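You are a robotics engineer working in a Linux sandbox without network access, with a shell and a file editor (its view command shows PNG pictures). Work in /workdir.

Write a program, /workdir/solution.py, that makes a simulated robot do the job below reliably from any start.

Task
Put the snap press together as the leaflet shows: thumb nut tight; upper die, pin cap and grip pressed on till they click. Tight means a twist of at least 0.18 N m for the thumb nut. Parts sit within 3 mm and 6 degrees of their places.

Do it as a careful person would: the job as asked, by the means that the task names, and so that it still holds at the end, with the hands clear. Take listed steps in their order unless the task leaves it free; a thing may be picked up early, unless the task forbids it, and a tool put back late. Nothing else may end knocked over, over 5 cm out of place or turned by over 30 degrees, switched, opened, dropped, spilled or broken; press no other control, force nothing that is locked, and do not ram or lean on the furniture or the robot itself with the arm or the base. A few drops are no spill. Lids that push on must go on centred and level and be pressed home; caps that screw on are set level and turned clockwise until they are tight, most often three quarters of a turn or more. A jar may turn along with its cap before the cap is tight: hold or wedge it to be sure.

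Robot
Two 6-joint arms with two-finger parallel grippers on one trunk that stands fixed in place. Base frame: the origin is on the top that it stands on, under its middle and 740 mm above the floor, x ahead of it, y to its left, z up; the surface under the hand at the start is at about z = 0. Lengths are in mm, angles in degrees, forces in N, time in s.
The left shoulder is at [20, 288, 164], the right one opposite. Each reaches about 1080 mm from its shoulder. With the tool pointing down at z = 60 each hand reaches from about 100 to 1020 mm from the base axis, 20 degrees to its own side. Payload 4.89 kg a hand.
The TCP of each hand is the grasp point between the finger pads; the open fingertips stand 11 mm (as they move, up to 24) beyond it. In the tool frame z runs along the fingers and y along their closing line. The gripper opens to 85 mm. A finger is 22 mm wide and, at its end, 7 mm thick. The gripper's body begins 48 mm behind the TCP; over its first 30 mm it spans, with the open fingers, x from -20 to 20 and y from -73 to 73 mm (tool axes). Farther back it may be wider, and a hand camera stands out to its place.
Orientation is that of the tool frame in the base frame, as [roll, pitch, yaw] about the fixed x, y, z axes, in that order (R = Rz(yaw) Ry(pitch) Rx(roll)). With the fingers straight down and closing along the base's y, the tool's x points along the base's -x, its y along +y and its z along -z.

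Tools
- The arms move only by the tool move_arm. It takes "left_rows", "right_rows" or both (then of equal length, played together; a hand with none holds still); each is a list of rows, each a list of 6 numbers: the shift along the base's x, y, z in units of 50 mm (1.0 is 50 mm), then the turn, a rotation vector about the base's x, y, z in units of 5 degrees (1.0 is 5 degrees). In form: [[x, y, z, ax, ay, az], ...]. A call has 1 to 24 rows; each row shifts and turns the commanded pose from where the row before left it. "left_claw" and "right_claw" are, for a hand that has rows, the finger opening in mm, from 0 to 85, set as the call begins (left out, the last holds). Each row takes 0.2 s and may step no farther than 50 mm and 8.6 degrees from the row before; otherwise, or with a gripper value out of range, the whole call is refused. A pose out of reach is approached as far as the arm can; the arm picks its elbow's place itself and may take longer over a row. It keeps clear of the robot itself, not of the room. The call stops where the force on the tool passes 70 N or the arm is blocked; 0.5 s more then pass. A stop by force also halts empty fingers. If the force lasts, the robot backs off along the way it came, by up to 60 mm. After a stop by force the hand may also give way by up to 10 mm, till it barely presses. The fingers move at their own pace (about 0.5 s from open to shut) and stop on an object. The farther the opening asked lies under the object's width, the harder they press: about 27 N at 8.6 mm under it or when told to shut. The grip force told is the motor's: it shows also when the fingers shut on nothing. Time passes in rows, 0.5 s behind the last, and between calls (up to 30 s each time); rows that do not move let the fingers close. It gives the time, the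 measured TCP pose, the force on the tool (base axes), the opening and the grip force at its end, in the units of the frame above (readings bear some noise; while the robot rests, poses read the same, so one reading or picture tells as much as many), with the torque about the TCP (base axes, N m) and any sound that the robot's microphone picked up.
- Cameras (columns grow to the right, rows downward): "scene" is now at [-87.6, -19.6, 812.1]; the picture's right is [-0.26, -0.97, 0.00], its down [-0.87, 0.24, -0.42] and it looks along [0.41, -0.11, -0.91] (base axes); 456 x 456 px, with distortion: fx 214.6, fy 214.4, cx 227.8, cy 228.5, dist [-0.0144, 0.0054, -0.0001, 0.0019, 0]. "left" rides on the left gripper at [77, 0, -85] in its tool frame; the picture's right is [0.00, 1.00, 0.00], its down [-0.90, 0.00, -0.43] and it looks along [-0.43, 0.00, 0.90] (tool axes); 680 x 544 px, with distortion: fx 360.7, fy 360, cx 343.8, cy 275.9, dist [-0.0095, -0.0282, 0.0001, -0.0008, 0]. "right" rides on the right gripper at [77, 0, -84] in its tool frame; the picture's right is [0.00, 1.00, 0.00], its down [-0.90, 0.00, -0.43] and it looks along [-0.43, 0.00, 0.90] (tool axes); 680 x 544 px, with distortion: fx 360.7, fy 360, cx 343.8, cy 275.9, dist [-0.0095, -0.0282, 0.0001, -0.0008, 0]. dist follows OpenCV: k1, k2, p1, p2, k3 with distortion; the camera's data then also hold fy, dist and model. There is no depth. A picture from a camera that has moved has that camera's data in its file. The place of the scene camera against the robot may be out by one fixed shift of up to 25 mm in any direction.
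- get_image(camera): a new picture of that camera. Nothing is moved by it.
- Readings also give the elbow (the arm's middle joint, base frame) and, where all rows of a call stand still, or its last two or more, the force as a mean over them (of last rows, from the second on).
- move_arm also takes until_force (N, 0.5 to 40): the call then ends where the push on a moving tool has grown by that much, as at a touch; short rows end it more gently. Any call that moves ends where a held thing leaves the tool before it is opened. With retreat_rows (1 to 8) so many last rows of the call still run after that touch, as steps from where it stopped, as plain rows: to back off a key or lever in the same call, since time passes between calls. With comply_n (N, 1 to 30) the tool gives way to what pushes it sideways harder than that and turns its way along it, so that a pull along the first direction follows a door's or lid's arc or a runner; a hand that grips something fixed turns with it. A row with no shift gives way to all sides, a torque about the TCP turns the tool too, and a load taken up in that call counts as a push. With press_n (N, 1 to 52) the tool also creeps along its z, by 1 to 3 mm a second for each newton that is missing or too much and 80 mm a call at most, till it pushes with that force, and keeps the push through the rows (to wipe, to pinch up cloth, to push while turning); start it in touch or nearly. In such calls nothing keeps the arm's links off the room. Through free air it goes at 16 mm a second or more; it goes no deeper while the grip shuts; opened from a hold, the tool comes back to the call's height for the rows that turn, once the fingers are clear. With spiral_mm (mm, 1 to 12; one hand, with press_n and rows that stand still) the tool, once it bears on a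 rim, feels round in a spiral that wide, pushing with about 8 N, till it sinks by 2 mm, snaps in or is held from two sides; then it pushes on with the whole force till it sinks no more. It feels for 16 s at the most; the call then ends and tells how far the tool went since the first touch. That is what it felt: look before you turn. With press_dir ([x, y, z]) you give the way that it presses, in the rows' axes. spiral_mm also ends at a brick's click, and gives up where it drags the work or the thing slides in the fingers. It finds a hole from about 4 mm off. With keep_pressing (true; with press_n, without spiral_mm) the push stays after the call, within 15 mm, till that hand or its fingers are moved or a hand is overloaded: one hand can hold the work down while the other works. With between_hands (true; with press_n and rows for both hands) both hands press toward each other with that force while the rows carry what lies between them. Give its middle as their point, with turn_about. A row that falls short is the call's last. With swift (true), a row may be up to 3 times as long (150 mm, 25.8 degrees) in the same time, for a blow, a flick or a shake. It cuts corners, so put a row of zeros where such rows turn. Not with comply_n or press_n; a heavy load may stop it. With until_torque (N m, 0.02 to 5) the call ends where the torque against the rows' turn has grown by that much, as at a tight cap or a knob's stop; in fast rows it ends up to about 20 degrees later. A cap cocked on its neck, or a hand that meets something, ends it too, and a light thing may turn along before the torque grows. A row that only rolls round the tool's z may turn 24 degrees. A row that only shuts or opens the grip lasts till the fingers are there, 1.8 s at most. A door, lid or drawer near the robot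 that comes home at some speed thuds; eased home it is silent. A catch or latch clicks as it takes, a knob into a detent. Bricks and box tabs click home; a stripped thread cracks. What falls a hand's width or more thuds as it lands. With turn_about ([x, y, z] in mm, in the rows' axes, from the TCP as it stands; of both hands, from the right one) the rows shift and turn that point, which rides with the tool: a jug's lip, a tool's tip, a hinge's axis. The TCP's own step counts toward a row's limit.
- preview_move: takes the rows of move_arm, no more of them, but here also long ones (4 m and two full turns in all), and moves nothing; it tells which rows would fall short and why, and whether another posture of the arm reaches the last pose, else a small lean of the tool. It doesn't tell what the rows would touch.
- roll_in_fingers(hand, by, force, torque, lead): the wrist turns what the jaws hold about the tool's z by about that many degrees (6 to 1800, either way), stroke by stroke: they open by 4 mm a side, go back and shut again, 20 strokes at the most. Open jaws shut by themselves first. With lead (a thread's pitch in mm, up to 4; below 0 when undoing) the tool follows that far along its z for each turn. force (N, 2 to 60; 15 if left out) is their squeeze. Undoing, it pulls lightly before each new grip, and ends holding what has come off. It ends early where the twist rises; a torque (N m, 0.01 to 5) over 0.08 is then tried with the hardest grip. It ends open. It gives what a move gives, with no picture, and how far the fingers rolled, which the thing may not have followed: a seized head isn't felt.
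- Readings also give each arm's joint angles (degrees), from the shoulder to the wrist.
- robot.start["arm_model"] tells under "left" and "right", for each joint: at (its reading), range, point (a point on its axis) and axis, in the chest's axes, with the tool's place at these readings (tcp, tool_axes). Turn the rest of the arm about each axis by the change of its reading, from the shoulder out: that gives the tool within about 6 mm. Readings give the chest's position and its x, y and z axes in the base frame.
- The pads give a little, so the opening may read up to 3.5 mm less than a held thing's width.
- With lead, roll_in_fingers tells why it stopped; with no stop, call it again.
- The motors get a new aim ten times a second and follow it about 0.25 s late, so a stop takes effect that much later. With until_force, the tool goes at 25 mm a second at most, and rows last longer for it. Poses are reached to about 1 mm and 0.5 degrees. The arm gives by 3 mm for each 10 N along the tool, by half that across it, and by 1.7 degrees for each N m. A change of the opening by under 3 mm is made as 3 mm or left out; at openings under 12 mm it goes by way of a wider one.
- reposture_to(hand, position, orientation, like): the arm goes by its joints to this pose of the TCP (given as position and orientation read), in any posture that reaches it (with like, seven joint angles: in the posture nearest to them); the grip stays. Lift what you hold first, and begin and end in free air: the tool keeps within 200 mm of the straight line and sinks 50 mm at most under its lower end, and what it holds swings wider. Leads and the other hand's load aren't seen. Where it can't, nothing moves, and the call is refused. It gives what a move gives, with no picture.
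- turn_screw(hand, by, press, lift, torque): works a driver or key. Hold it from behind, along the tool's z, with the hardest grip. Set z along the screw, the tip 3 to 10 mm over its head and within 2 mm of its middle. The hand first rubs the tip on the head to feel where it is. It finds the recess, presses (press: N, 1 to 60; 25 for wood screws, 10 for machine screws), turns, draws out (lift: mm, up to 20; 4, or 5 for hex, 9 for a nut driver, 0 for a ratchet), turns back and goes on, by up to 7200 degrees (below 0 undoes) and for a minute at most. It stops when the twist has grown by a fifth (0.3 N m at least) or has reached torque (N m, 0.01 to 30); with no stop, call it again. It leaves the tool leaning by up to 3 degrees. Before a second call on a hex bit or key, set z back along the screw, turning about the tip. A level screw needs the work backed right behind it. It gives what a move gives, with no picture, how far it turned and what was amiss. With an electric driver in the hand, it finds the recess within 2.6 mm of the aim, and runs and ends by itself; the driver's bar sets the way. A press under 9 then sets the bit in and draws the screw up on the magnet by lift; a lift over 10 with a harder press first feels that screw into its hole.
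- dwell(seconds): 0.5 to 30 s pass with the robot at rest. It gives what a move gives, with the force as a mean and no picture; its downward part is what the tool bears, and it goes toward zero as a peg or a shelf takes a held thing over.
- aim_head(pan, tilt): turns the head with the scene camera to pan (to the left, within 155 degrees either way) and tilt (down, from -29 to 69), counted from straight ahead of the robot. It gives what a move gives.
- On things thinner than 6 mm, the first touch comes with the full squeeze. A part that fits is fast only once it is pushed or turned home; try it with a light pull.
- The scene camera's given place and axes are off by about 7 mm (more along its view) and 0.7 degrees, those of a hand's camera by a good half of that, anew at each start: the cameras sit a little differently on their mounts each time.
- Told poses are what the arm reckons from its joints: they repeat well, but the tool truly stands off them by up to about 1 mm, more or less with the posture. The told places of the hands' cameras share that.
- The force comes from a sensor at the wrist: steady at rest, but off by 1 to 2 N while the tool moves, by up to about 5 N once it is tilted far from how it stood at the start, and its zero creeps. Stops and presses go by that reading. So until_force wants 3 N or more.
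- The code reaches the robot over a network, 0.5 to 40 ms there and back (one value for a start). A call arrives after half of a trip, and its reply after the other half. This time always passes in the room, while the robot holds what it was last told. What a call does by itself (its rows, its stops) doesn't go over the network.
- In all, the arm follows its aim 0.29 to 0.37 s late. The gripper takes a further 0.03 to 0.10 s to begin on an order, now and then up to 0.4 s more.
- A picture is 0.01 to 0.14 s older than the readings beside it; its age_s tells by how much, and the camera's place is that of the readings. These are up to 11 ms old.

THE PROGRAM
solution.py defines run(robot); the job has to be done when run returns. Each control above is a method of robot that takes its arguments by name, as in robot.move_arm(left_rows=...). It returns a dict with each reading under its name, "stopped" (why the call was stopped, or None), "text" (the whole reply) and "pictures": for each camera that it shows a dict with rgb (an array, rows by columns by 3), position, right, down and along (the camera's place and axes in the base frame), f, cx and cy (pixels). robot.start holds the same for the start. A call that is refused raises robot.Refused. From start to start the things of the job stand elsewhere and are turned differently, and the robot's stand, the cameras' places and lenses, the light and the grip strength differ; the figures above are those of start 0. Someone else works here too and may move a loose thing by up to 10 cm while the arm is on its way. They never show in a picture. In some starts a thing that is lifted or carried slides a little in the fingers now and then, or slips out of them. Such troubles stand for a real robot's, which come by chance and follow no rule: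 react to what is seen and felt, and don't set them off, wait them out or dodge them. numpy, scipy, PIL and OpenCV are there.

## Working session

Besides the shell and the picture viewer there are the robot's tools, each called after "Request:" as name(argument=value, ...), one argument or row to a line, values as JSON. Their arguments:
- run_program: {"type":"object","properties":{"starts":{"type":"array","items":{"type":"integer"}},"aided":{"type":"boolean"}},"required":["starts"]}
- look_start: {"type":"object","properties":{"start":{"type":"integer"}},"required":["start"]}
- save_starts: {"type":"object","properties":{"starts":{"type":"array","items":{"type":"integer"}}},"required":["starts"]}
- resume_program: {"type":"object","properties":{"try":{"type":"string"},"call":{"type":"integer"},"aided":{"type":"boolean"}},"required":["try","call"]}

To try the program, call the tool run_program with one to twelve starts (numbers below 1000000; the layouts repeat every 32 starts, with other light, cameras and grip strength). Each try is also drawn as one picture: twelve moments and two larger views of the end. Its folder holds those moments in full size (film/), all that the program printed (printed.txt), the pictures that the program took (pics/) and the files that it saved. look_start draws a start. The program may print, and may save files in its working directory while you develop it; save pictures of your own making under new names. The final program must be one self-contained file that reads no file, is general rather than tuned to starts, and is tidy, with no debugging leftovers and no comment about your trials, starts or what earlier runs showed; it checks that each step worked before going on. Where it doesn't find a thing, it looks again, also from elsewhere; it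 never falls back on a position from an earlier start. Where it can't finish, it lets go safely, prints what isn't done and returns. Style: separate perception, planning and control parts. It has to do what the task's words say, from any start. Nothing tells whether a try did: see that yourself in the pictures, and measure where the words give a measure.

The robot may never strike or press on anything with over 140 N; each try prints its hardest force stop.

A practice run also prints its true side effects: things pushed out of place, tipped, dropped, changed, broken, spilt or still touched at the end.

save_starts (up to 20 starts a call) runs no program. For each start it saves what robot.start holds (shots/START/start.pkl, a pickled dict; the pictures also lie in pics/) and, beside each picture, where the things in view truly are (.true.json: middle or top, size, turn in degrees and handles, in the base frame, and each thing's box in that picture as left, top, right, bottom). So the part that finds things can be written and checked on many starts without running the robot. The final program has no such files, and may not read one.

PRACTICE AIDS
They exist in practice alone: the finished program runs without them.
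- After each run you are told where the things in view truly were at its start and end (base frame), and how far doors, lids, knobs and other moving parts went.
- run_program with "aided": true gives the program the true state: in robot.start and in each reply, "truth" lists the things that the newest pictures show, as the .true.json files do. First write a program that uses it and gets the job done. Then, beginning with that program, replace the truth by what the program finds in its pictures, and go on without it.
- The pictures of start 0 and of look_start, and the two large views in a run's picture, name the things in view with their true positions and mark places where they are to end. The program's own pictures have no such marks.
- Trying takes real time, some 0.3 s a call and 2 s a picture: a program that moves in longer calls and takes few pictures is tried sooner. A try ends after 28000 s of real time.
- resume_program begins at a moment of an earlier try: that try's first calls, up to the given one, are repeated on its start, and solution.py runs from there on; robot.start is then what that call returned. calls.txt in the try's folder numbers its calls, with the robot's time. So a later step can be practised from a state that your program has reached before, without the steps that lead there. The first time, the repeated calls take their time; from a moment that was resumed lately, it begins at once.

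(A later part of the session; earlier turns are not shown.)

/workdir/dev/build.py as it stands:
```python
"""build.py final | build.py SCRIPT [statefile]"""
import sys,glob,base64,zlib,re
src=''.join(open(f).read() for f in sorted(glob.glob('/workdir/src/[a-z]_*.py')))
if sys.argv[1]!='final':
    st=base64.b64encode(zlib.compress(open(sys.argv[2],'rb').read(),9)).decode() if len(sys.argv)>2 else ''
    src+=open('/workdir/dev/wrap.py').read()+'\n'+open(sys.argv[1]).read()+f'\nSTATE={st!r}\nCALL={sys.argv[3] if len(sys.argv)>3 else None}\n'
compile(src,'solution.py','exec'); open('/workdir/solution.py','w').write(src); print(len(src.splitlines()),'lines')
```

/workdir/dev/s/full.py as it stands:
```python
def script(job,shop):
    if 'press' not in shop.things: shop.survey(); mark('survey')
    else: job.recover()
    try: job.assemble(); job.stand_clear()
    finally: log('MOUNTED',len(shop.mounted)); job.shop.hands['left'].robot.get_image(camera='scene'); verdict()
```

```bash
cd /workdir; python3 dev/build.py dev/s/full.py; ls -la solution.py; python3 -c "
import ast,sys; ast.parse(open('/workdir/solution.py').read()); print('ok')"
```

```text
2643 lines
-rw-r--r-- 1 agent agent 125621 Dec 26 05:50 solution.py
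ok
```

Request:
run_program(
  starts=[64,67,68,70,75,76,82,85,87,92,94,95],
  aided=true,
)

```text
start 64: the program ran to its end; ended at 1146 s after 532 calls; force stops 1, the hardest at 74 N; side effects: sp bush is still touched; picture: runs/040_start64/film.png
truly, at the start (base frame, mm): lower die middle [405.0, 77.0, 31.0], turned 91.0 degrees; edge guide middle [302.0, -357.0, 26.0], turned 177.0 degrees; guide bushing middle [332.0, 201.0, 27.0], turned -12.0 degrees; return spring middle [429.0, 17.0, 10.0], turned 0.0 degrees; ram middle [404.0, 167.0, 53.0], turned 91.0 degrees; press lever middle [410.0, -383.0, 40.0], turned -90.0 degrees; pivot pin middle [255.0, -328.0, 34.0], turned 90.0 degrees; thumb nut middle [216.0, 120.0, 8.0], turned 79.0 degrees; upper die middle [285.0, 75.0, 16.0], turned 91.0 degrees; pin cap middle [261.0, -420.0, 15.0], turned -172.0 degrees; lever grip middle [278.0, -503.0, 19.0], turned -7.0 degrees; press leaflet middle [571.0, -357.0, 133.0], turned -91.0 degrees; small neck band middle [500.0, 197.0, 2.0], its own corners [[465.0, 118.0, 1.0], [531.0, 117.0, 1.0], [534.0, 118.0, 2.0], [468.0, 118.0, 3.0]], 56% lying open; small parts board middle [345.0, 121.0, 15.0], turned -89.0 degrees; press frame middle [330.0, -120.0, 98.0], turned -90.0 degrees; lever board middle [335.0, -398.0, 15.0], turned -90.0 degrees
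truly, at the end (base frame, mm): lower die middle [329.0, -156.0, 44.0], turned 52.0 degrees; edge guide middle [323.0, -117.0, 41.0], turned -89.0 degrees; guide bushing middle [341.0, -161.0, 149.0], turned -52.0 degrees; return spring middle [429.0, 17.0, 10.0], turned 0.0 degrees; ram middle [404.0, 167.0, 53.0], turned 91.0 degrees; press lever middle [411.0, -384.0, 40.0], turned -90.0 degrees; pivot pin middle [256.0, -329.0, 34.0], turned 90.0 degrees; thumb nut middle [259.0, -117.0, 42.0], turned -115.0 degrees; upper die middle [285.0, 75.0, 16.0], turned 91.0 degrees; pin cap middle [262.0, -421.0, 15.0], turned -172.0 degrees; lever grip middle [279.0, -503.0, 19.0], turned -8.0 degrees; press frame middle [329.0, -121.0, 98.0], turned -89.0 degrees; lever board middle [336.0, -399.0, 15.0], turned -90.0 degrees; small parts board middle [345.0, 121.0, 15.0], turned -89.0 degrees; press leaflet middle [571.0, -357.0, 133.0], turned -91.0 degrees; small neck band middle [500.0, 197.0, 2.0], its own corners [[465.0, 118.0, 1.0], [531.0, 117.0, 1.0], [534.0, 118.0, 2.0], [468.0, 118.0, 3.0]], 56% lying open
Trouble('the right arm stopped in row 12 (right hand): the force on the tool passed its limit at 74 N (the readings are from after the stop) (hand on the other arm); the commanded pose is now the measured one')

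start 67: the program ran to its end; ended at 1062 s after 499 calls; force stops 0; side effects: sp die is still touched; picture: runs/040_start67/film.png
truly, at the start (base frame, mm): lower die middle [390.0, 230.0, 31.0], turned 90.0 degrees; edge guide middle [369.0, -247.0, 24.0], turned 176.0 degrees; return spring middle [345.0, 197.0, 21.0], turned -155.0 degrees; ram middle [390.0, 320.0, 53.0], turned 90.0 degrees; press lever middle [407.0, -247.0, 40.0], turned -94.0 degrees; pivot pin middle [257.0, -181.0, 34.0], turned 86.0 degrees; thumb nut middle [333.0, 262.0, 16.0], turned 122.0 degrees; pin cap middle [270.0, -243.0, 15.0], turned 42.0 degrees; lever grip middle [373.0, -367.0, 19.0], turned 46.0 degrees; press frame middle [330.0, 30.0, 98.0], turned -90.0 degrees; press leaflet middle [569.0, -216.0, 133.0], turned -89.0 degrees; small neck band middle [500.0, 347.0, 2.0], its own corners [[465.0, 268.0, 1.0], [531.0, 267.0, 1.0], [534.0, 268.0, 2.0], [468.0, 268.0, 3.0]], 56% lying open; lever board middle [332.0, -256.0, 15.0], turned -94.0 degrees; grey cardigan middle [295.0, 559.0, 28.0], its own corners (two of the hem, then the upper outer ends) [[303.0, 633.0, 3.0], [365.0, 480.0, 3.0], [294.0, 504.0, 5.0], [238.0, 561.0, 2.0]], the middle of its top edge [353.0, 586.0, 2.0], 16% lying open; small parts board middle [330.0, 275.0, 15.0], turned -90.0 degrees
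truly, at the end (base frame, mm): lower die middle [332.0, -65.0, 91.0], turned 30.0 degrees; edge guide middle [323.0, 34.0, 41.0], turned -90.0 degrees; guide bushing middle [219.0, 359.0, 19.0], turned -100.0 degrees; return spring middle [345.0, 197.0, 21.0], turned -155.0 degrees; ram middle [390.0, 320.0, 53.0], turned 90.0 degrees; press lever middle [407.0, -247.0, 40.0], turned -94.0 degrees; pivot pin middle [257.0, -181.0, 34.0], turned 86.0 degrees; thumb nut middle [259.0, 35.0, 42.0], turned -40.0 degrees; upper die middle [270.0, 230.0, 16.0], turned 90.0 degrees; pin cap middle [270.0, -243.0, 15.0], turned 42.0 degrees; press frame middle [329.0, 30.0, 98.0], turned -90.0 degrees; lever board middle [332.0, -256.0, 15.0], turned -94.0 degrees; press leaflet middle [569.0, -216.0, 133.0], turned -89.0 degrees; small parts board middle [330.0, 275.0, 15.0], turned -90.0 degrees; small neck band middle [500.0, 347.0, 2.0], its own corners [[465.0, 268.0, 1.0], [531.0, 267.0, 1.0], [534.0, 268.0, 2.0], [468.0, 268.0, 3.0]], 56% lying open; orange shorts middle [275.0, -495.0, 42.0], its own corners (two of the hem, then the upper outer ends) [[227.0, -467.0, 1.0], [261.0, -551.0, 1.0], [313.0, -519.0, 4.0], [312.0, -470.0, 1.0]], the middle of its top edge [349.0, -475.0, 2.0], 19% lying open
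Trouble('there is no room to lay the lower die down')

start 68: the program ran to its end; ended at 1286 s after 679 calls; force stops 0; side effects: none; picture: runs/040_start68/film.png
truly, at the start (base frame, mm): lower die middle [390.0, 230.0, 31.0], turned 90.0 degrees; edge guide middle [334.0, -309.0, 26.0], turned -9.0 degrees; guide bushing middle [285.0, 393.0, 19.0], turned -128.0 degrees; return spring middle [254.0, 174.0, 13.0], turned 107.0 degrees; ram middle [390.0, 320.0, 53.0], turned 90.0 degrees; press lever middle [415.0, -230.0, 40.0], turned -90.0 degrees; pivot pin middle [260.0, -175.0, 34.0], turned 90.0 degrees; thumb nut middle [240.0, 332.0, 16.0], turned 105.0 degrees; upper die middle [270.0, 230.0, 16.0], turned 90.0 degrees; pin cap middle [260.0, -245.0, 15.0], turned 90.0 degrees; lever grip middle [259.0, -368.0, 16.0], turned -152.0 degrees; press frame middle [330.0, 30.0, 98.0], turned -90.0 degrees; small neck band middle [500.0, 347.0, 2.0], its own corners [[465.0, 268.0, 1.0], [531.0, 267.0, 1.0], [534.0, 268.0, 2.0], [468.0, 268.0, 3.0]], 56% lying open; grey cardigan middle [295.0, 559.0, 28.0], its own corners (two of the hem, then the upper outer ends) [[303.0, 633.0, 3.0], [365.0, 480.0, 3.0], [294.0, 504.0, 5.0], [238.0, 561.0, 2.0]], the middle of its top edge [353.0, 586.0, 2.0], 16% lying open; small parts board middle [330.0, 275.0, 15.0], turned -90.0 degrees; stand foot middle [460.0, -20.0, 781.0], turned -90.0 degrees
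truly, at the end (base frame, mm): lower die middle [329.0, -5.0, 44.0], turned 60.0 degrees; edge guide middle [324.0, 35.0, 41.0], turned -90.0 degrees; guide bushing middle [329.0, -5.0, 121.0], turned -173.0 degrees; return spring middle [329.0, -5.0, 147.0], turned 157.0 degrees; ram middle [329.0, -4.0, 125.0], turned 21.0 degrees; press lever middle [329.0, -8.0, 192.0], turned -90.0 degrees; pivot pin middle [327.0, 61.0, 180.0], turned 90.0 degrees; thumb nut middle [259.0, 35.0, 42.0], turned -34.0 degrees; upper die middle [329.0, -4.0, 78.0], turned 121.0 degrees; pin cap middle [352.0, 61.0, 180.0], turned -90.0 degrees; lever grip middle [330.0, -84.0, 199.0], turned 48.0 degrees; press leaflet middle [595.0, -226.0, 133.0], turned -95.0 degrees; small neck band middle [500.0, 347.0, 2.0], its own corners [[465.0, 268.0, 1.0], [531.0, 267.0, 1.0], [534.0, 268.0, 2.0], [468.0, 268.0, 3.0]], 56% lying open; orange shorts middle [275.0, -495.0, 42.0], its own corners (two of the hem, then the upper outer ends) [[227.0, -467.0, 1.0], [261.0, -551.0, 1.0], [313.0, -519.0, 4.0], [312.0, -470.0, 1.0]], the middle of its top edge [349.0, -475.0, 2.0], 19% lying open; grey cardigan middle [295.0, 559.0, 28.0], its own corners (two of the hem, then the upper outer ends) [[303.0, 633.0, 3.0], [365.0, 480.0, 3.0], [294.0, 504.0, 5.0], [238.0, 561.0, 2.0]], the middle of its top edge [353.0, 586.0, 2.0], 16% lying open

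start 70: the program ran to its end; ended at 1139 s after 594 calls; force stops 0; side effects: none; picture: runs/040_start70/film.png
truly, at the start (base frame, mm): lower die middle [390.0, 180.0, 31.0], turned 90.0 degrees; edge guide middle [376.0, -300.0, 29.0], turned -4.0 degrees; guide bushing middle [339.0, 337.0, 19.0], turned -150.0 degrees; return spring middle [454.0, 157.0, 10.0], turned -85.0 degrees; ram middle [390.0, 270.0, 53.0], turned 90.0 degrees; press lever middle [415.0, -280.0, 40.0], turned -90.0 degrees; pivot pin middle [260.0, -225.0, 34.0], turned 90.0 degrees; thumb nut middle [228.0, 270.0, 12.0], turned 64.0 degrees; upper die middle [270.0, 180.0, 16.0], turned 90.0 degrees; pin cap middle [259.0, -382.0, 15.0], turned 89.0 degrees; lever grip middle [319.0, -421.0, 17.0], turned -20.0 degrees; press leaflet middle [594.0, -275.0, 133.0], turned -94.0 degrees; press frame middle [330.0, -20.0, 98.0], turned -90.0 degrees; lever board middle [340.0, -295.0, 15.0], turned -90.0 degrees; small neck band middle [500.0, 297.0, 2.0], its own corners [[465.0, 218.0, 1.0], [531.0, 217.0, 1.0], [534.0, 218.0, 2.0], [468.0, 218.0, 3.0]], 56% lying open; small parts board middle [330.0, 225.0, 15.0], turned -90.0 degrees
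truly, at the end (base frame, mm): lower die middle [390.0, 180.0, 31.0], turned 90.0 degrees; edge guide middle [325.0, -15.0, 41.0], turned -90.0 degrees; guide bushing middle [339.0, 337.0, 19.0], turned -150.0 degrees; return spring middle [454.0, 157.0, 10.0], turned -85.0 degrees; ram middle [390.0, 270.0, 53.0], turned 90.0 degrees; press lever middle [415.0, -280.0, 40.0], turned -90.0 degrees; pivot pin middle [260.0, -225.0, 34.0], turned 90.0 degrees; thumb nut middle [260.0, -15.0, 48.0], turned -27.0 degrees; upper die middle [270.0, 180.0, 16.0], turned 90.0 degrees; pin cap middle [259.0, -382.0, 15.0], turned 89.0 degrees; lever grip middle [317.0, -421.0, 16.0], turned -25.0 degrees; grey cardigan middle [295.0, 509.0, 28.0], its own corners (two of the hem, then the upper outer ends) [[303.0, 583.0, 3.0], [365.0, 430.0, 3.0], [293.0, 454.0, 5.0], [238.0, 511.0, 2.0]], the middle of its top edge [353.0, 536.0, 2.0], 16% lying open; small neck band middle [500.0, 297.0, 2.0], its own corners [[465.0, 218.0, 1.0], [531.0, 217.0, 1.0], [534.0, 218.0, 2.0], [468.0, 218.0, 3.0]], 56% lying open; small parts board middle [330.0, 225.0, 15.0], turned -90.0 degrees; press frame middle [330.0, -20.0, 98.0], turned -90.0 degrees; lever board middle [340.0, -295.0, 15.0], turned -90.0 degrees
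Trouble('the thumb nut has been moved')

start 75: the program ran to its end; ended at 1221 s after 522 calls; force stops 0; side effects: none; picture: runs/040_start75/film.png
truly, at the start (base frame, mm): edge guide middle [379.0, -366.0, 25.0], turned -1.0 degrees; guide bushing middle [259.0, 280.0, 19.0], turned -45.0 degrees; return spring middle [420.0, 67.0, 13.0], turned -24.0 degrees; ram middle [390.0, 220.0, 53.0], turned 90.0 degrees; press lever middle [419.0, -337.0, 40.0], turned -90.0 degrees; pivot pin middle [264.0, -283.0, 34.0], turned 90.0 degrees; thumb nut middle [239.0, 171.0, 16.0], turned -54.0 degrees; pin cap middle [264.0, -382.0, 15.0], turned 160.0 degrees; lever grip middle [309.0, -323.0, 20.0], turned 3.0 degrees; press leaflet middle [571.0, -267.0, 133.0], turned -90.0 degrees; small neck band middle [500.0, 248.0, 2.0], its own corners [[465.0, 168.0, 1.0], [531.0, 168.0, 1.0], [534.0, 169.0, 2.0], [468.0, 168.0, 3.0]], 56% lying open; small parts board middle [330.0, 175.0, 15.0], turned -90.0 degrees; lever board middle [344.0, -353.0, 15.0], turned -90.0 degrees
truly, at the end (base frame, mm): lower die middle [390.0, 130.0, 31.0], turned 90.0 degrees; edge guide middle [381.0, -366.0, 23.0], turned -7.0 degrees; guide bushing middle [259.0, 280.0, 19.0], turned -45.0 degrees; return spring middle [420.0, 67.0, 13.0], turned -24.0 degrees; ram middle [390.0, 220.0, 53.0], turned 90.0 degrees; press lever middle [419.0, -337.0, 40.0], turned -90.0 degrees; pivot pin middle [264.0, -283.0, 34.0], turned 90.0 degrees; thumb nut middle [239.0, 171.0, 16.0], turned -54.0 degrees; upper die middle [270.0, 130.0, 16.0], turned 90.0 degrees; pin cap middle [264.0, -382.0, 15.0], turned 159.0 degrees; lever grip middle [304.0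, -294.0, 20.0], turned 3.0 degrees; small neck band middle [500.0, 248.0, 2.0], its own corners [[465.0, 169.0, 1.0], [531.0, 168.0, 1.0], [534.0, 169.0, 2.0], [467.0, 168.0, 3.0]], 56% lying open; press frame middle [330.0, -70.0, 98.0], turned -90.0 degrees; small parts board middle [330.0, 175.0, 15.0], turned -90.0 degrees; grey cardigan middle [295.0, 459.0, 28.0], its own corners (two of the hem, then the upper outer ends) [[303.0, 533.0, 3.0], [365.0, 380.0, 3.0], [294.0, 404.0, 5.0], [238.0, 461.0, 2.0]], the middle of its top edge [352.0, 486.0, 2.0], 16% lying open; press leaflet middle [571.0, -267.0, 133.0], turned -90.0 degrees
Trouble("the edge guide didn't come with the fingers")

start 76: the program ran to its end; ended at 1565 s after 806 calls; force stops 0; side effects: none; picture: runs/040_start76/film.png
truly, at the start (base frame, mm): lower die middle [390.0, 230.0, 31.0], turned 90.0 degrees; edge guide middle [308.0, -190.0, 25.0], turned 170.0 degrees; guide bushing middle [303.0, 391.0, 19.0], turned -155.0 degrees; return spring middle [434.0, 172.0, 13.0], turned -141.0 degrees; ram middle [390.0, 320.0, 53.0], turned 90.0 degrees; press lever middle [415.0, -230.0, 40.0], turned -90.0 degrees; pivot pin middle [260.0, -175.0, 34.0], turned 90.0 degrees; thumb nut middle [249.0, 271.0, 16.0], turned 41.0 degrees; upper die middle [270.0, 230.0, 16.0], turned 90.0 degrees; press leaflet middle [588.0, -169.0, 133.0], turned -96.0 degrees; small neck band middle [500.0, 347.0, 2.0], its own corners [[465.0, 268.0, 1.0], [531.0, 267.0, 1.0], [534.0, 268.0, 2.0], [468.0, 268.0, 3.0]], 56% lying open; press frame middle [330.0, 30.0, 98.0], turned -90.0 degrees; stand foot middle [460.0, -20.0, 781.0], turned -90.0 degrees; small parts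 board middle [330.0, 275.0, 15.0], turned -90.0 degrees
truly, at the end (base frame, mm): lower die middle [328.0, -6.0, 44.0], turned 51.0 degrees; edge guide middle [324.0, 34.0, 41.0], turned -90.0 degrees; guide bushing middle [328.0, -5.0, 121.0], turned 135.0 degrees; return spring middle [328.0, -5.0, 147.0], turned -158.0 degrees; ram middle [328.0, -6.0, 125.0], turned 53.0 degrees; press lever middle [331.0, -9.0, 192.0], turned -88.0 degrees; pivot pin middle [327.0, 60.0, 180.0], turned 90.0 degrees; thumb nut middle [259.0, 34.0, 42.0], turned -98.0 degrees; pin cap middle [352.0, 61.0, 180.0], turned -90.0 degrees; lever grip middle [334.0, -85.0, 199.0], turned -34.0 degrees; press leaflet middle [588.0, -169.0, 133.0], turned -96.0 degrees; small neck band middle [500.0, 347.0, 2.0], its own corners [[465.0, 268.0, 1.0], [531.0, 267.0, 1.0], [534.0, 268.0, 2.0], [468.0, 268.0, 3.0]], 56% lying open; orange shorts middle [275.0, -495.0, 42.0], its own corners (two of the hem, then the upper outer ends) [[227.0, -467.0, 1.0], [261.0, -551.0, 1.0], [313.0, -519.0, 4.0], [312.0, -470.0, 1.0]], the middle of its top edge [349.0, -475.0, 2.0], 19% lying open; grey cardigan middle [295.0, 559.0, 28.0], its own corners (two of the hem, then the upper outer ends) [[303.0, 633.0, 3.0], [365.0, 480.0, 3.0], [294.0, 504.0, 5.0], [238.0, 561.0, 2.0]], the middle of its top edge [353.0, 586.0, 2.0], 16% lying open

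start 82: the program ran to its end; ended at 1456 s after 791 calls; force stops 0; side effects: none; picture: runs/040_start82/film.png
truly, at the start (base frame, mm): lower die middle [390.0, 230.0, 31.0], turned 90.0 degrees; edge guide middle [339.0, -375.0, 15.0], turned 100.0 degrees; guide bushing middle [309.0, 313.0, 27.0], turned 13.0 degrees; return spring middle [303.0, 239.0, 21.0], turned -77.0 degrees; ram middle [390.0, 320.0, 53.0], turned 90.0 degrees; press lever middle [415.0, -230.0, 40.0], turned -90.0 degrees; pivot pin middle [260.0, -175.0, 34.0], turned 90.0 degrees; thumb nut middle [216.0, 344.0, 8.0], turned 127.0 degrees; upper die middle [270.0, 230.0, 16.0], turned 90.0 degrees; pin cap middle [333.0, -234.0, 15.0], turned 49.0 degrees; lever grip middle [299.0, -290.0, 20.0], turned 35.0 degrees; press leaflet middle [569.0, -208.0, 133.0], turned -90.0 degrees; small neck band middle [500.0, 348.0, 2.0], its own corners [[465.0, 268.0, 1.0], [531.0, 268.0, 1.0], [534.0, 269.0, 2.0], [468.0, 268.0, 3.0]], 56% lying open; small parts board middle [330.0, 275.0, 15.0], turned -90.0 degrees; press frame middle [330.0, 30.0, 98.0], turned -90.0 degrees; lever board middle [340.0, -245.0, 15.0], turned -90.0 degrees
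truly, at the end (base frame, mm): lower die middle [329.0, -5.0, 44.0], turned 52.0 degrees; edge guide middle [323.0, 34.0, 41.0], turned -89.0 degrees; guide bushing middle [329.0, -5.0, 121.0], turned -38.0 degrees; return spring middle [329.0, -6.0, 147.0], turned -109.0 degrees; ram middle [329.0, -5.0, 125.0], turned 40.0 degrees; press lever middle [331.0, -9.0, 192.0], turned -88.0 degrees; pivot pin middle [326.0, 60.0, 180.0], turned 90.0 degrees; thumb nut middle [259.0, 34.0, 42.0], turned -16.0 degrees; pin cap middle [351.0, 60.0, 180.0], turned -90.0 degrees; lever grip middle [333.0, -85.0, 199.0], turned 121.0 degrees; press leaflet middle [569.0, -208.0, 133.0], turned -90.0 degrees; small neck band middle [500.0, 348.0, 2.0], its own corners [[465.0, 268.0, 1.0], [531.0, 268.0, 1.0], [534.0, 269.0, 2.0], [468.0, 268.0, 3.0]], 56% lying open; orange shorts middle [275.0, -495.0, 42.0], its own corners (two of the hem, then the upper outer ends) [[227.0, -467.0, 1.0], [262.0, -551.0, 1.0], [313.0, -519.0, 4.0], [312.0, -469.0, 1.0]], the middle of its top edge [349.0, -475.0, 2.0], 19% lying open; grey cardigan middle [295.0, 559.0, 28.0], its own corners (two of the hem, then the upper outer ends) [[303.0, 633.0, 3.0], [365.0, 480.0, 3.0], [294.0, 504.0, 5.0], [238.0, 561.0, 2.0]], the middle of its top edge [352.0, 586.0, 2.0], 16% lying open

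start 85: the program ran to its end; ended at 1347 s after 745 calls; force stops 0; side effects: none; picture: runs/040_start85/film.png
truly, at the start (base frame, mm): lower die middle [395.0, 80.0, 31.0], turned 90.0 degrees; edge guide middle [340.0, -390.0, 29.0], turned 7.0 degrees; guide bushing middle [228.0, 237.0, 19.0], turned 157.0 degrees; return spring middle [431.0, 230.0, 10.0], turned -26.0 degrees; ram middle [395.0, 170.0, 53.0], turned 90.0 degrees; press lever middle [412.0, -360.0, 40.0], turned -83.0 degrees; thumb nut middle [301.0, 215.0, 12.0], turned -180.0 degrees; upper die middle [275.0, 79.0, 16.0], turned 90.0 degrees; lever grip middle [310.0, -510.0, 17.0], turned -167.0 degrees; press leaflet middle [598.0, -362.0, 133.0], turned -88.0 degrees; small parts board middle [335.0, 124.0, 15.0], turned -90.0 degrees; small neck band middle [500.0, 197.0, 2.0], its own corners [[465.0, 118.0, 1.0], [531.0, 117.0, 1.0], [534.0, 118.0, 2.0], [468.0, 118.0, 3.0]], 56% lying open; press frame middle [330.0, -120.0, 98.0], turned -90.0 degrees; lever board middle [339.0, -385.0, 15.0], turned -83.0 degrees
truly, at the end (base frame, mm): lower die middle [328.0, -155.0, 44.0], turned 51.0 degrees; edge guide middle [323.0, -115.0, 41.0], turned -89.0 degrees; guide bushing middle [328.0, -156.0, 121.0], turned 97.0 degrees; return spring middle [328.0, -157.0, 147.0], turned -9.0 degrees; ram middle [328.0, -157.0, 125.0], turned 57.0 degrees; press lever middle [330.0, -160.0, 192.0], turned -89.0 degrees; pivot pin middle [326.0, -90.0, 180.0], turned 90.0 degrees; thumb nut middle [258.0, -117.0, 42.0], turned 0.0 degrees; upper die middle [328.0, -156.0, 78.0], turned 47.0 degrees; pin cap middle [351.0, -90.0, 180.0], turned 90.0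 degrees; lever grip middle [332.0, -236.0, 199.0], turned 19.0 degrees; press leaflet middle [598.0, -362.0, 133.0], turned -88.0 degrees; small neck band middle [500.0, 197.0, 2.0], its own corners [[465.0, 118.0, 1.0], [531.0, 117.0, 1.0], [534.0, 118.0, 2.0], [468.0, 118.0, 3.0]], 56% lying open; orange shorts middle [275.0, -645.0, 42.0], its own corners (two of the hem, then the upper outer ends) [[227.0, -617.0, 1.0], [261.0, -701.0, 1.0], [313.0, -669.0, 4.0], [312.0, -620.0, 1.0]], the middle of its top edge [349.0, -625.0, 2.0], 19% lying open; grey cardigan middle [295.0, 409.0, 28.0], its own corners (two of the hem, then the upper outer ends) [[303.0, 483.0, 3.0], [365.0, 330.0, 3.0], [294.0, 354.0, 5.0], [238.0, 411.0, 2.0]], the middle of its top edge [353.0, 436.0, 2.0], 16% lying open

start 87: the program ran to its end; ended at 1418 s after 700 calls; force stops 0; side effects: none; picture: runs/040_start87/film.png
truly, at the start (base frame, mm): lower die middle [391.0, 238.0, 31.0], turned 93.0 degrees; edge guide middle [343.0, -263.0, 29.0], turned -22.0 degrees; guide bushing middle [200.0, 354.0, 13.0], turned 92.0 degrees; return spring middle [444.0, 316.0, 10.0], turned 91.0 degrees; ram middle [385.0, 328.0, 53.0], turned 93.0 degrees; press lever middle [414.0, -225.0, 40.0], turned -87.0 degrees; pivot pin middle [257.0, -178.0, 34.0], turned 93.0 degrees; thumb nut middle [262.0, 295.0, 16.0], turned -63.0 degrees; upper die middle [271.0, 231.0, 16.0], turned 93.0 degrees; pin cap middle [260.0, -248.0, 15.0], turned 93.0 degrees; lever grip middle [263.0, -318.0, 44.0], turned 93.0 degrees; press frame middle [330.0, 30.0, 98.0], turned -90.0 degrees; small neck band middle [500.0, 347.0, 2.0], its own corners [[465.0, 268.0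, 1.0], [531.0, 267.0, 1.0], [534.0, 268.0, 2.0], [468.0, 268.0, 3.0]], 56% lying open; press leaflet middle [602.0, -154.0, 133.0], turned -87.0 degrees; grey cardigan middle [295.0, 559.0, 28.0], its own corners (two of the hem, then the upper outer ends) [[303.0, 633.0, 3.0], [365.0, 480.0, 3.0], [294.0, 504.0, 5.0], [238.0, 561.0, 2.0]], the middle of its top edge [353.0, 586.0, 2.0], 16% lying open; folded shorts middle [435.0, 903.0, 263.0], turned -89.0 degrees
truly, at the end (base frame, mm): edge guide middle [324.0, 35.0, 41.0], turned -91.0 degrees; ram middle [330.0, -4.0, 125.0], turned 72.0 degrees; press lever middle [285.0, 276.0, 30.0], turned 3.0 degrees; thumb nut middle [259.0, 35.0, 42.0], turned 154.0 degrees; small parts board middle [328.0, 280.0, 15.0], turned -87.0 degrees; small neck band middle [500.0, 347.0, 2.0], its own corners [[465.0, 268.0, 1.0], [531.0, 267.0, 1.0], [534.0, 268.0, 2.0], [468.0, 268.0, 3.0]], 56% lying open; press frame middle [329.0, 30.0, 98.0], turned -90.0 degrees; grey cardigan middle [295.0, 559.0, 28.0], its own corners (two of the hem, then the upper outer ends) [[303.0, 633.0, 3.0], [365.0, 480.0, 3.0], [294.0, 504.0, 5.0], [238.0, 561.0, 2.0]], the middle of its top edge [353.0, 586.0, 2.0], 16% lying open
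Trouble('the right arm finds no free way')

start 92: the program ran to its end; ended at 199 s after 104 calls; force stops 0; side effects: sp fence is still touched; picture: runs/040_start92/film.png
truly, at the start (base frame, mm): lower die middle [390.0, 191.0, 31.0], turned 95.0 degrees; edge guide middle [340.0, -300.0, 29.0], turned 0.0 degrees; guide bushing middle [341.0, 212.0, 27.0], turned 121.0 degrees; return spring middle [428.0, 133.0, 10.0], turned 7.0 degrees; ram middle [382.0, 280.0, 53.0], turned 95.0 degrees; press lever middle [415.0, -280.0, 40.0], turned -90.0 degrees; pivot pin middle [260.0, -225.0, 34.0], turned 90.0 degrees; thumb nut middle [255.0, 319.0, 10.0], turned 12.0 degrees; upper die middle [271.0, 180.0, 16.0], turned 95.0 degrees; pin cap middle [295.0, -341.0, 15.0], turned -19.0 degrees; lever grip middle [252.0, -445.0, 12.0], turned -128.0 degrees; press leaflet middle [614.0, -180.0, 133.0], turned -91.0 degrees; small neck band middle [500.0, 297.0, 2.0], its own corners [[465.0, 218.0, 1.0], [531.0, 217.0, 1.0], [534.0, 218.0, 2.0], [468.0, 218.0, 3.0]], 56% lying open; press frame middle [330.0, -20.0, 98.0], turned -90.0 degrees; lever board middle [340.0, -295.0, 15.0], turned -90.0 degrees; small parts board middle [327.0, 230.0, 15.0], turned -85.0 degrees
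truly, at the end (base frame, mm): lower die middle [390.0, 191.0, 31.0], turned 95.0 degrees; edge guide middle [422.0, -16.0, 142.0], turned -89.0 degrees; guide bushing middle [341.0, 212.0, 27.0], turned 121.0 degrees; return spring middle [428.0, 133.0, 10.0], turned 7.0 degrees; ram middle [382.0, 280.0, 53.0], turned 95.0 degrees; press lever middle [415.0, -280.0, 40.0], turned -90.0 degrees; pivot pin middle [260.0, -225.0, 34.0], turned 90.0 degrees; thumb nut middle [255.0, 319.0, 10.0], turned 12.0 degrees; upper die middle [271.0, 180.0, 16.0], turned 95.0 degrees; pin cap middle [295.0, -341.0, 15.0], turned -19.0 degrees; lever grip middle [252.0, -445.0, 12.0], turned -128.0 degrees; press frame middle [330.0, -20.0, 98.0], turned -90.0 degrees; press leaflet middle [614.0, -180.0, 133.0], turned -91.0 degrees; small parts board middle [327.0, 230.0, 15.0], turned -85.0 degrees; lever board middle [340.0, -295.0, 15.0], turned -90.0 degrees; small neck band middle [500.0, 297.0, 2.0], its own corners [[465.0, 218.0, 1.0], [531.0, 217.0, 1.0], [534.0, 218.0, 2.0], [468.0, 218.0, 3.0]], 56% lying open
Trouble('there is no room to lay the edge guide down')

start 94: the program ran to its end; ended at 1387 s after 753 calls; force stops 0; side effects: none; picture: runs/040_start94/film.png
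truly, at the start (base frame, mm): lower die middle [395.0, 232.0, 31.0], turned 95.0 degrees; edge guide middle [363.0, -316.0, 26.0], turned -17.0 degrees; guide bushing middle [295.0, 292.0, 27.0], turned -24.0 degrees; return spring middle [427.0, 261.0, 21.0], turned 105.0 degrees; ram middle [388.0, 321.0, 53.0], turned 95.0 degrees; press lever middle [426.0, -238.0, 40.0], turned -92.0 degrees; pivot pin middle [273.0, -177.0, 34.0], turned 88.0 degrees; thumb nut middle [249.0, 347.0, 16.0], turned -14.0 degrees; upper die middle [276.0, 221.0, 16.0], turned 95.0 degrees; pin cap middle [284.0, -286.0, 15.0], turned -7.0 degrees; lever grip middle [254.0, -346.0, 19.0], turned -165.0 degrees; small neck band middle [500.0, 347.0, 2.0], its own corners [[465.0, 268.0, 1.0], [531.0, 267.0, 1.0], [534.0, 268.0, 2.0], [468.0, 268.0, 3.0]], 56% lying open; small parts board middle [332.0, 271.0, 15.0], turned -85.0 degrees; press leaflet middle [579.0, -247.0, 133.0], turned -90.0 degrees; grey cardigan middle [295.0, 559.0, 28.0], its own corners (two of the hem, then the upper outer ends) [[303.0, 633.0, 3.0], [365.0, 480.0, 3.0], [294.0, 504.0, 5.0], [238.0, 561.0, 2.0]], the middle of its top edge [353.0, 586.0, 2.0], 16% lying open; press frame middle [330.0, 30.0, 98.0], turned -90.0 degrees
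truly, at the end (base frame, mm): lower die middle [329.0, -5.0, 44.0], turned 65.0 degrees; edge guide middle [324.0, 35.0, 41.0], turned -90.0 degrees; guide bushing middle [329.0, -6.0, 121.0], turned -65.0 degrees; return spring middle [329.0, -6.0, 147.0], turned 68.0 degrees; ram middle [329.0, -6.0, 125.0], turned 49.0 degrees; press lever middle [330.0, -9.0, 192.0], turned -90.0 degrees; pivot pin middle [327.0, 60.0, 180.0], turned 90.0 degrees; thumb nut middle [259.0, 35.0, 42.0], turned -163.0 degrees; upper die middle [329.0, -6.0, 78.0], turned -92.0 degrees; pin cap middle [352.0, 61.0, 180.0], turned 90.0 degrees; lever grip middle [331.0, -84.0, 199.0], turned 160.0 degrees; press leaflet middle [579.0, -247.0, 133.0], turned -90.0 degrees; small neck band middle [500.0, 347.0, 2.0], its own corners [[465.0, 268.0, 1.0], [531.0, 267.0, 1.0], [534.0, 268.0, 2.0], [468.0, 268.0, 3.0]], 56% lying open; orange shorts middle [275.0, -495.0, 42.0], its own corners (two of the hem, then the upper outer ends) [[227.0, -467.0, 1.0], [261.0, -551.0, 1.0], [313.0, -519.0, 4.0], [312.0, -470.0, 1.0]], the middle of its top edge [349.0, -475.0, 2.0], 19% lying open; grey cardigan middle [295.0, 559.0, 28.0], its own corners (two of the hem, then the upper outer ends) [[303.0, 633.0, 3.0], [365.0, 480.0, 3.0], [294.0, 504.0, 5.0], [238.0, 561.0, 2.0]], the middle of its top edge [353.0, 586.0, 2.0], 16% lying open; lever board middle [350.0, -251.0, 15.0], turned -92.0 degrees

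start 95: the program ran to its end; ended at 1287 s after 694 calls; force stops 0; side effects: none; picture: runs/040_start95/film.png
truly, at the start (base frame, mm): lower die middle [397.0, 220.0, 31.0], turned 87.0 degrees; edge guide middle [363.0, -324.0, 24.0], turned -4.0 degrees; guide bushing middle [260.0, 330.0, 27.0], turned 59.0 degrees; return spring middle [381.0, 368.0, 13.0], turned 98.0 degrees; ram middle [402.0, 310.0, 53.0], turned 87.0 degrees; press lever middle [415.0, -230.0, 40.0], turned -90.0 degrees; pivot pin middle [260.0, -175.0, 34.0], turned 90.0 degrees; thumb nut middle [283.0, 398.0, 8.0], turned -30.0 degrees; upper die middle [277.0, 227.0, 16.0], turned 87.0 degrees; lever grip middle [290.0, -336.0, 20.0], turned 87.0 degrees; press leaflet middle [596.0, -223.0, 133.0], turned -92.0 degrees; press frame middle [330.0, 30.0, 98.0], turned -90.0 degrees; small neck band middle [500.0, 347.0, 2.0], its own corners [[465.0, 268.0, 1.0], [531.0, 267.0, 1.0], [534.0, 268.0, 2.0], [468.0, 268.0, 3.0]], 56% lying open; lever board middle [340.0, -245.0, 15.0], turned -90.0 degrees; small parts board middle [340.0, 268.0, 15.0], turned -93.0 degrees
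truly, at the end (base frame, mm): lower die middle [329.0, -5.0, 44.0], turned 55.0 degrees; edge guide middle [324.0, 35.0, 41.0], turned -89.0 degrees; guide bushing middle [329.0, -5.0, 121.0], turned 39.0 degrees; return spring middle [329.0, -5.0, 147.0], turned -21.0 degrees; ram middle [330.0, -5.0, 125.0], turned 62.0 degrees; press lever middle [329.0, -8.0, 192.0], turned -90.0 degrees; pivot pin middle [327.0, 61.0, 180.0], turned 90.0 degrees; thumb nut middle [259.0, 35.0, 42.0], turned 169.0 degrees; pin cap middle [352.0, 61.0, 180.0], turned 90.0 degrees; lever grip middle [329.0, -84.0, 199.0], turned 112.0 degrees; press leaflet middle [596.0, -223.0, 133.0], turned -92.0 degrees; small neck band middle [500.0, 347.0, 2.0], its own corners [[465.0, 268.0, 1.0], [531.0, 267.0, 1.0], [534.0, 268.0, 2.0], [468.0, 268.0, 3.0]], 56% lying open; orange shorts middle [275.0, -495.0, 42.0], its own corners (two of the hem, then the upper outer ends) [[227.0, -467.0, 1.0], [261.0, -551.0, 1.0], [313.0, -519.0, 4.0], [312.0, -470.0, 1.0]], the middle of its top edge [349.0, -475.0, 2.0], 19% lying open; grey cardigan middle [295.0, 559.0, 28.0], its own corners (two of the hem, then the upper outer ends) [[303.0, 633.0, 3.0], [365.0, 480.0, 3.0], [294.0, 504.0, 5.0], [238.0, 561.0, 2.0]], the middle of its top edge [353.0, 586.0, 2.0], 16% lying open
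```

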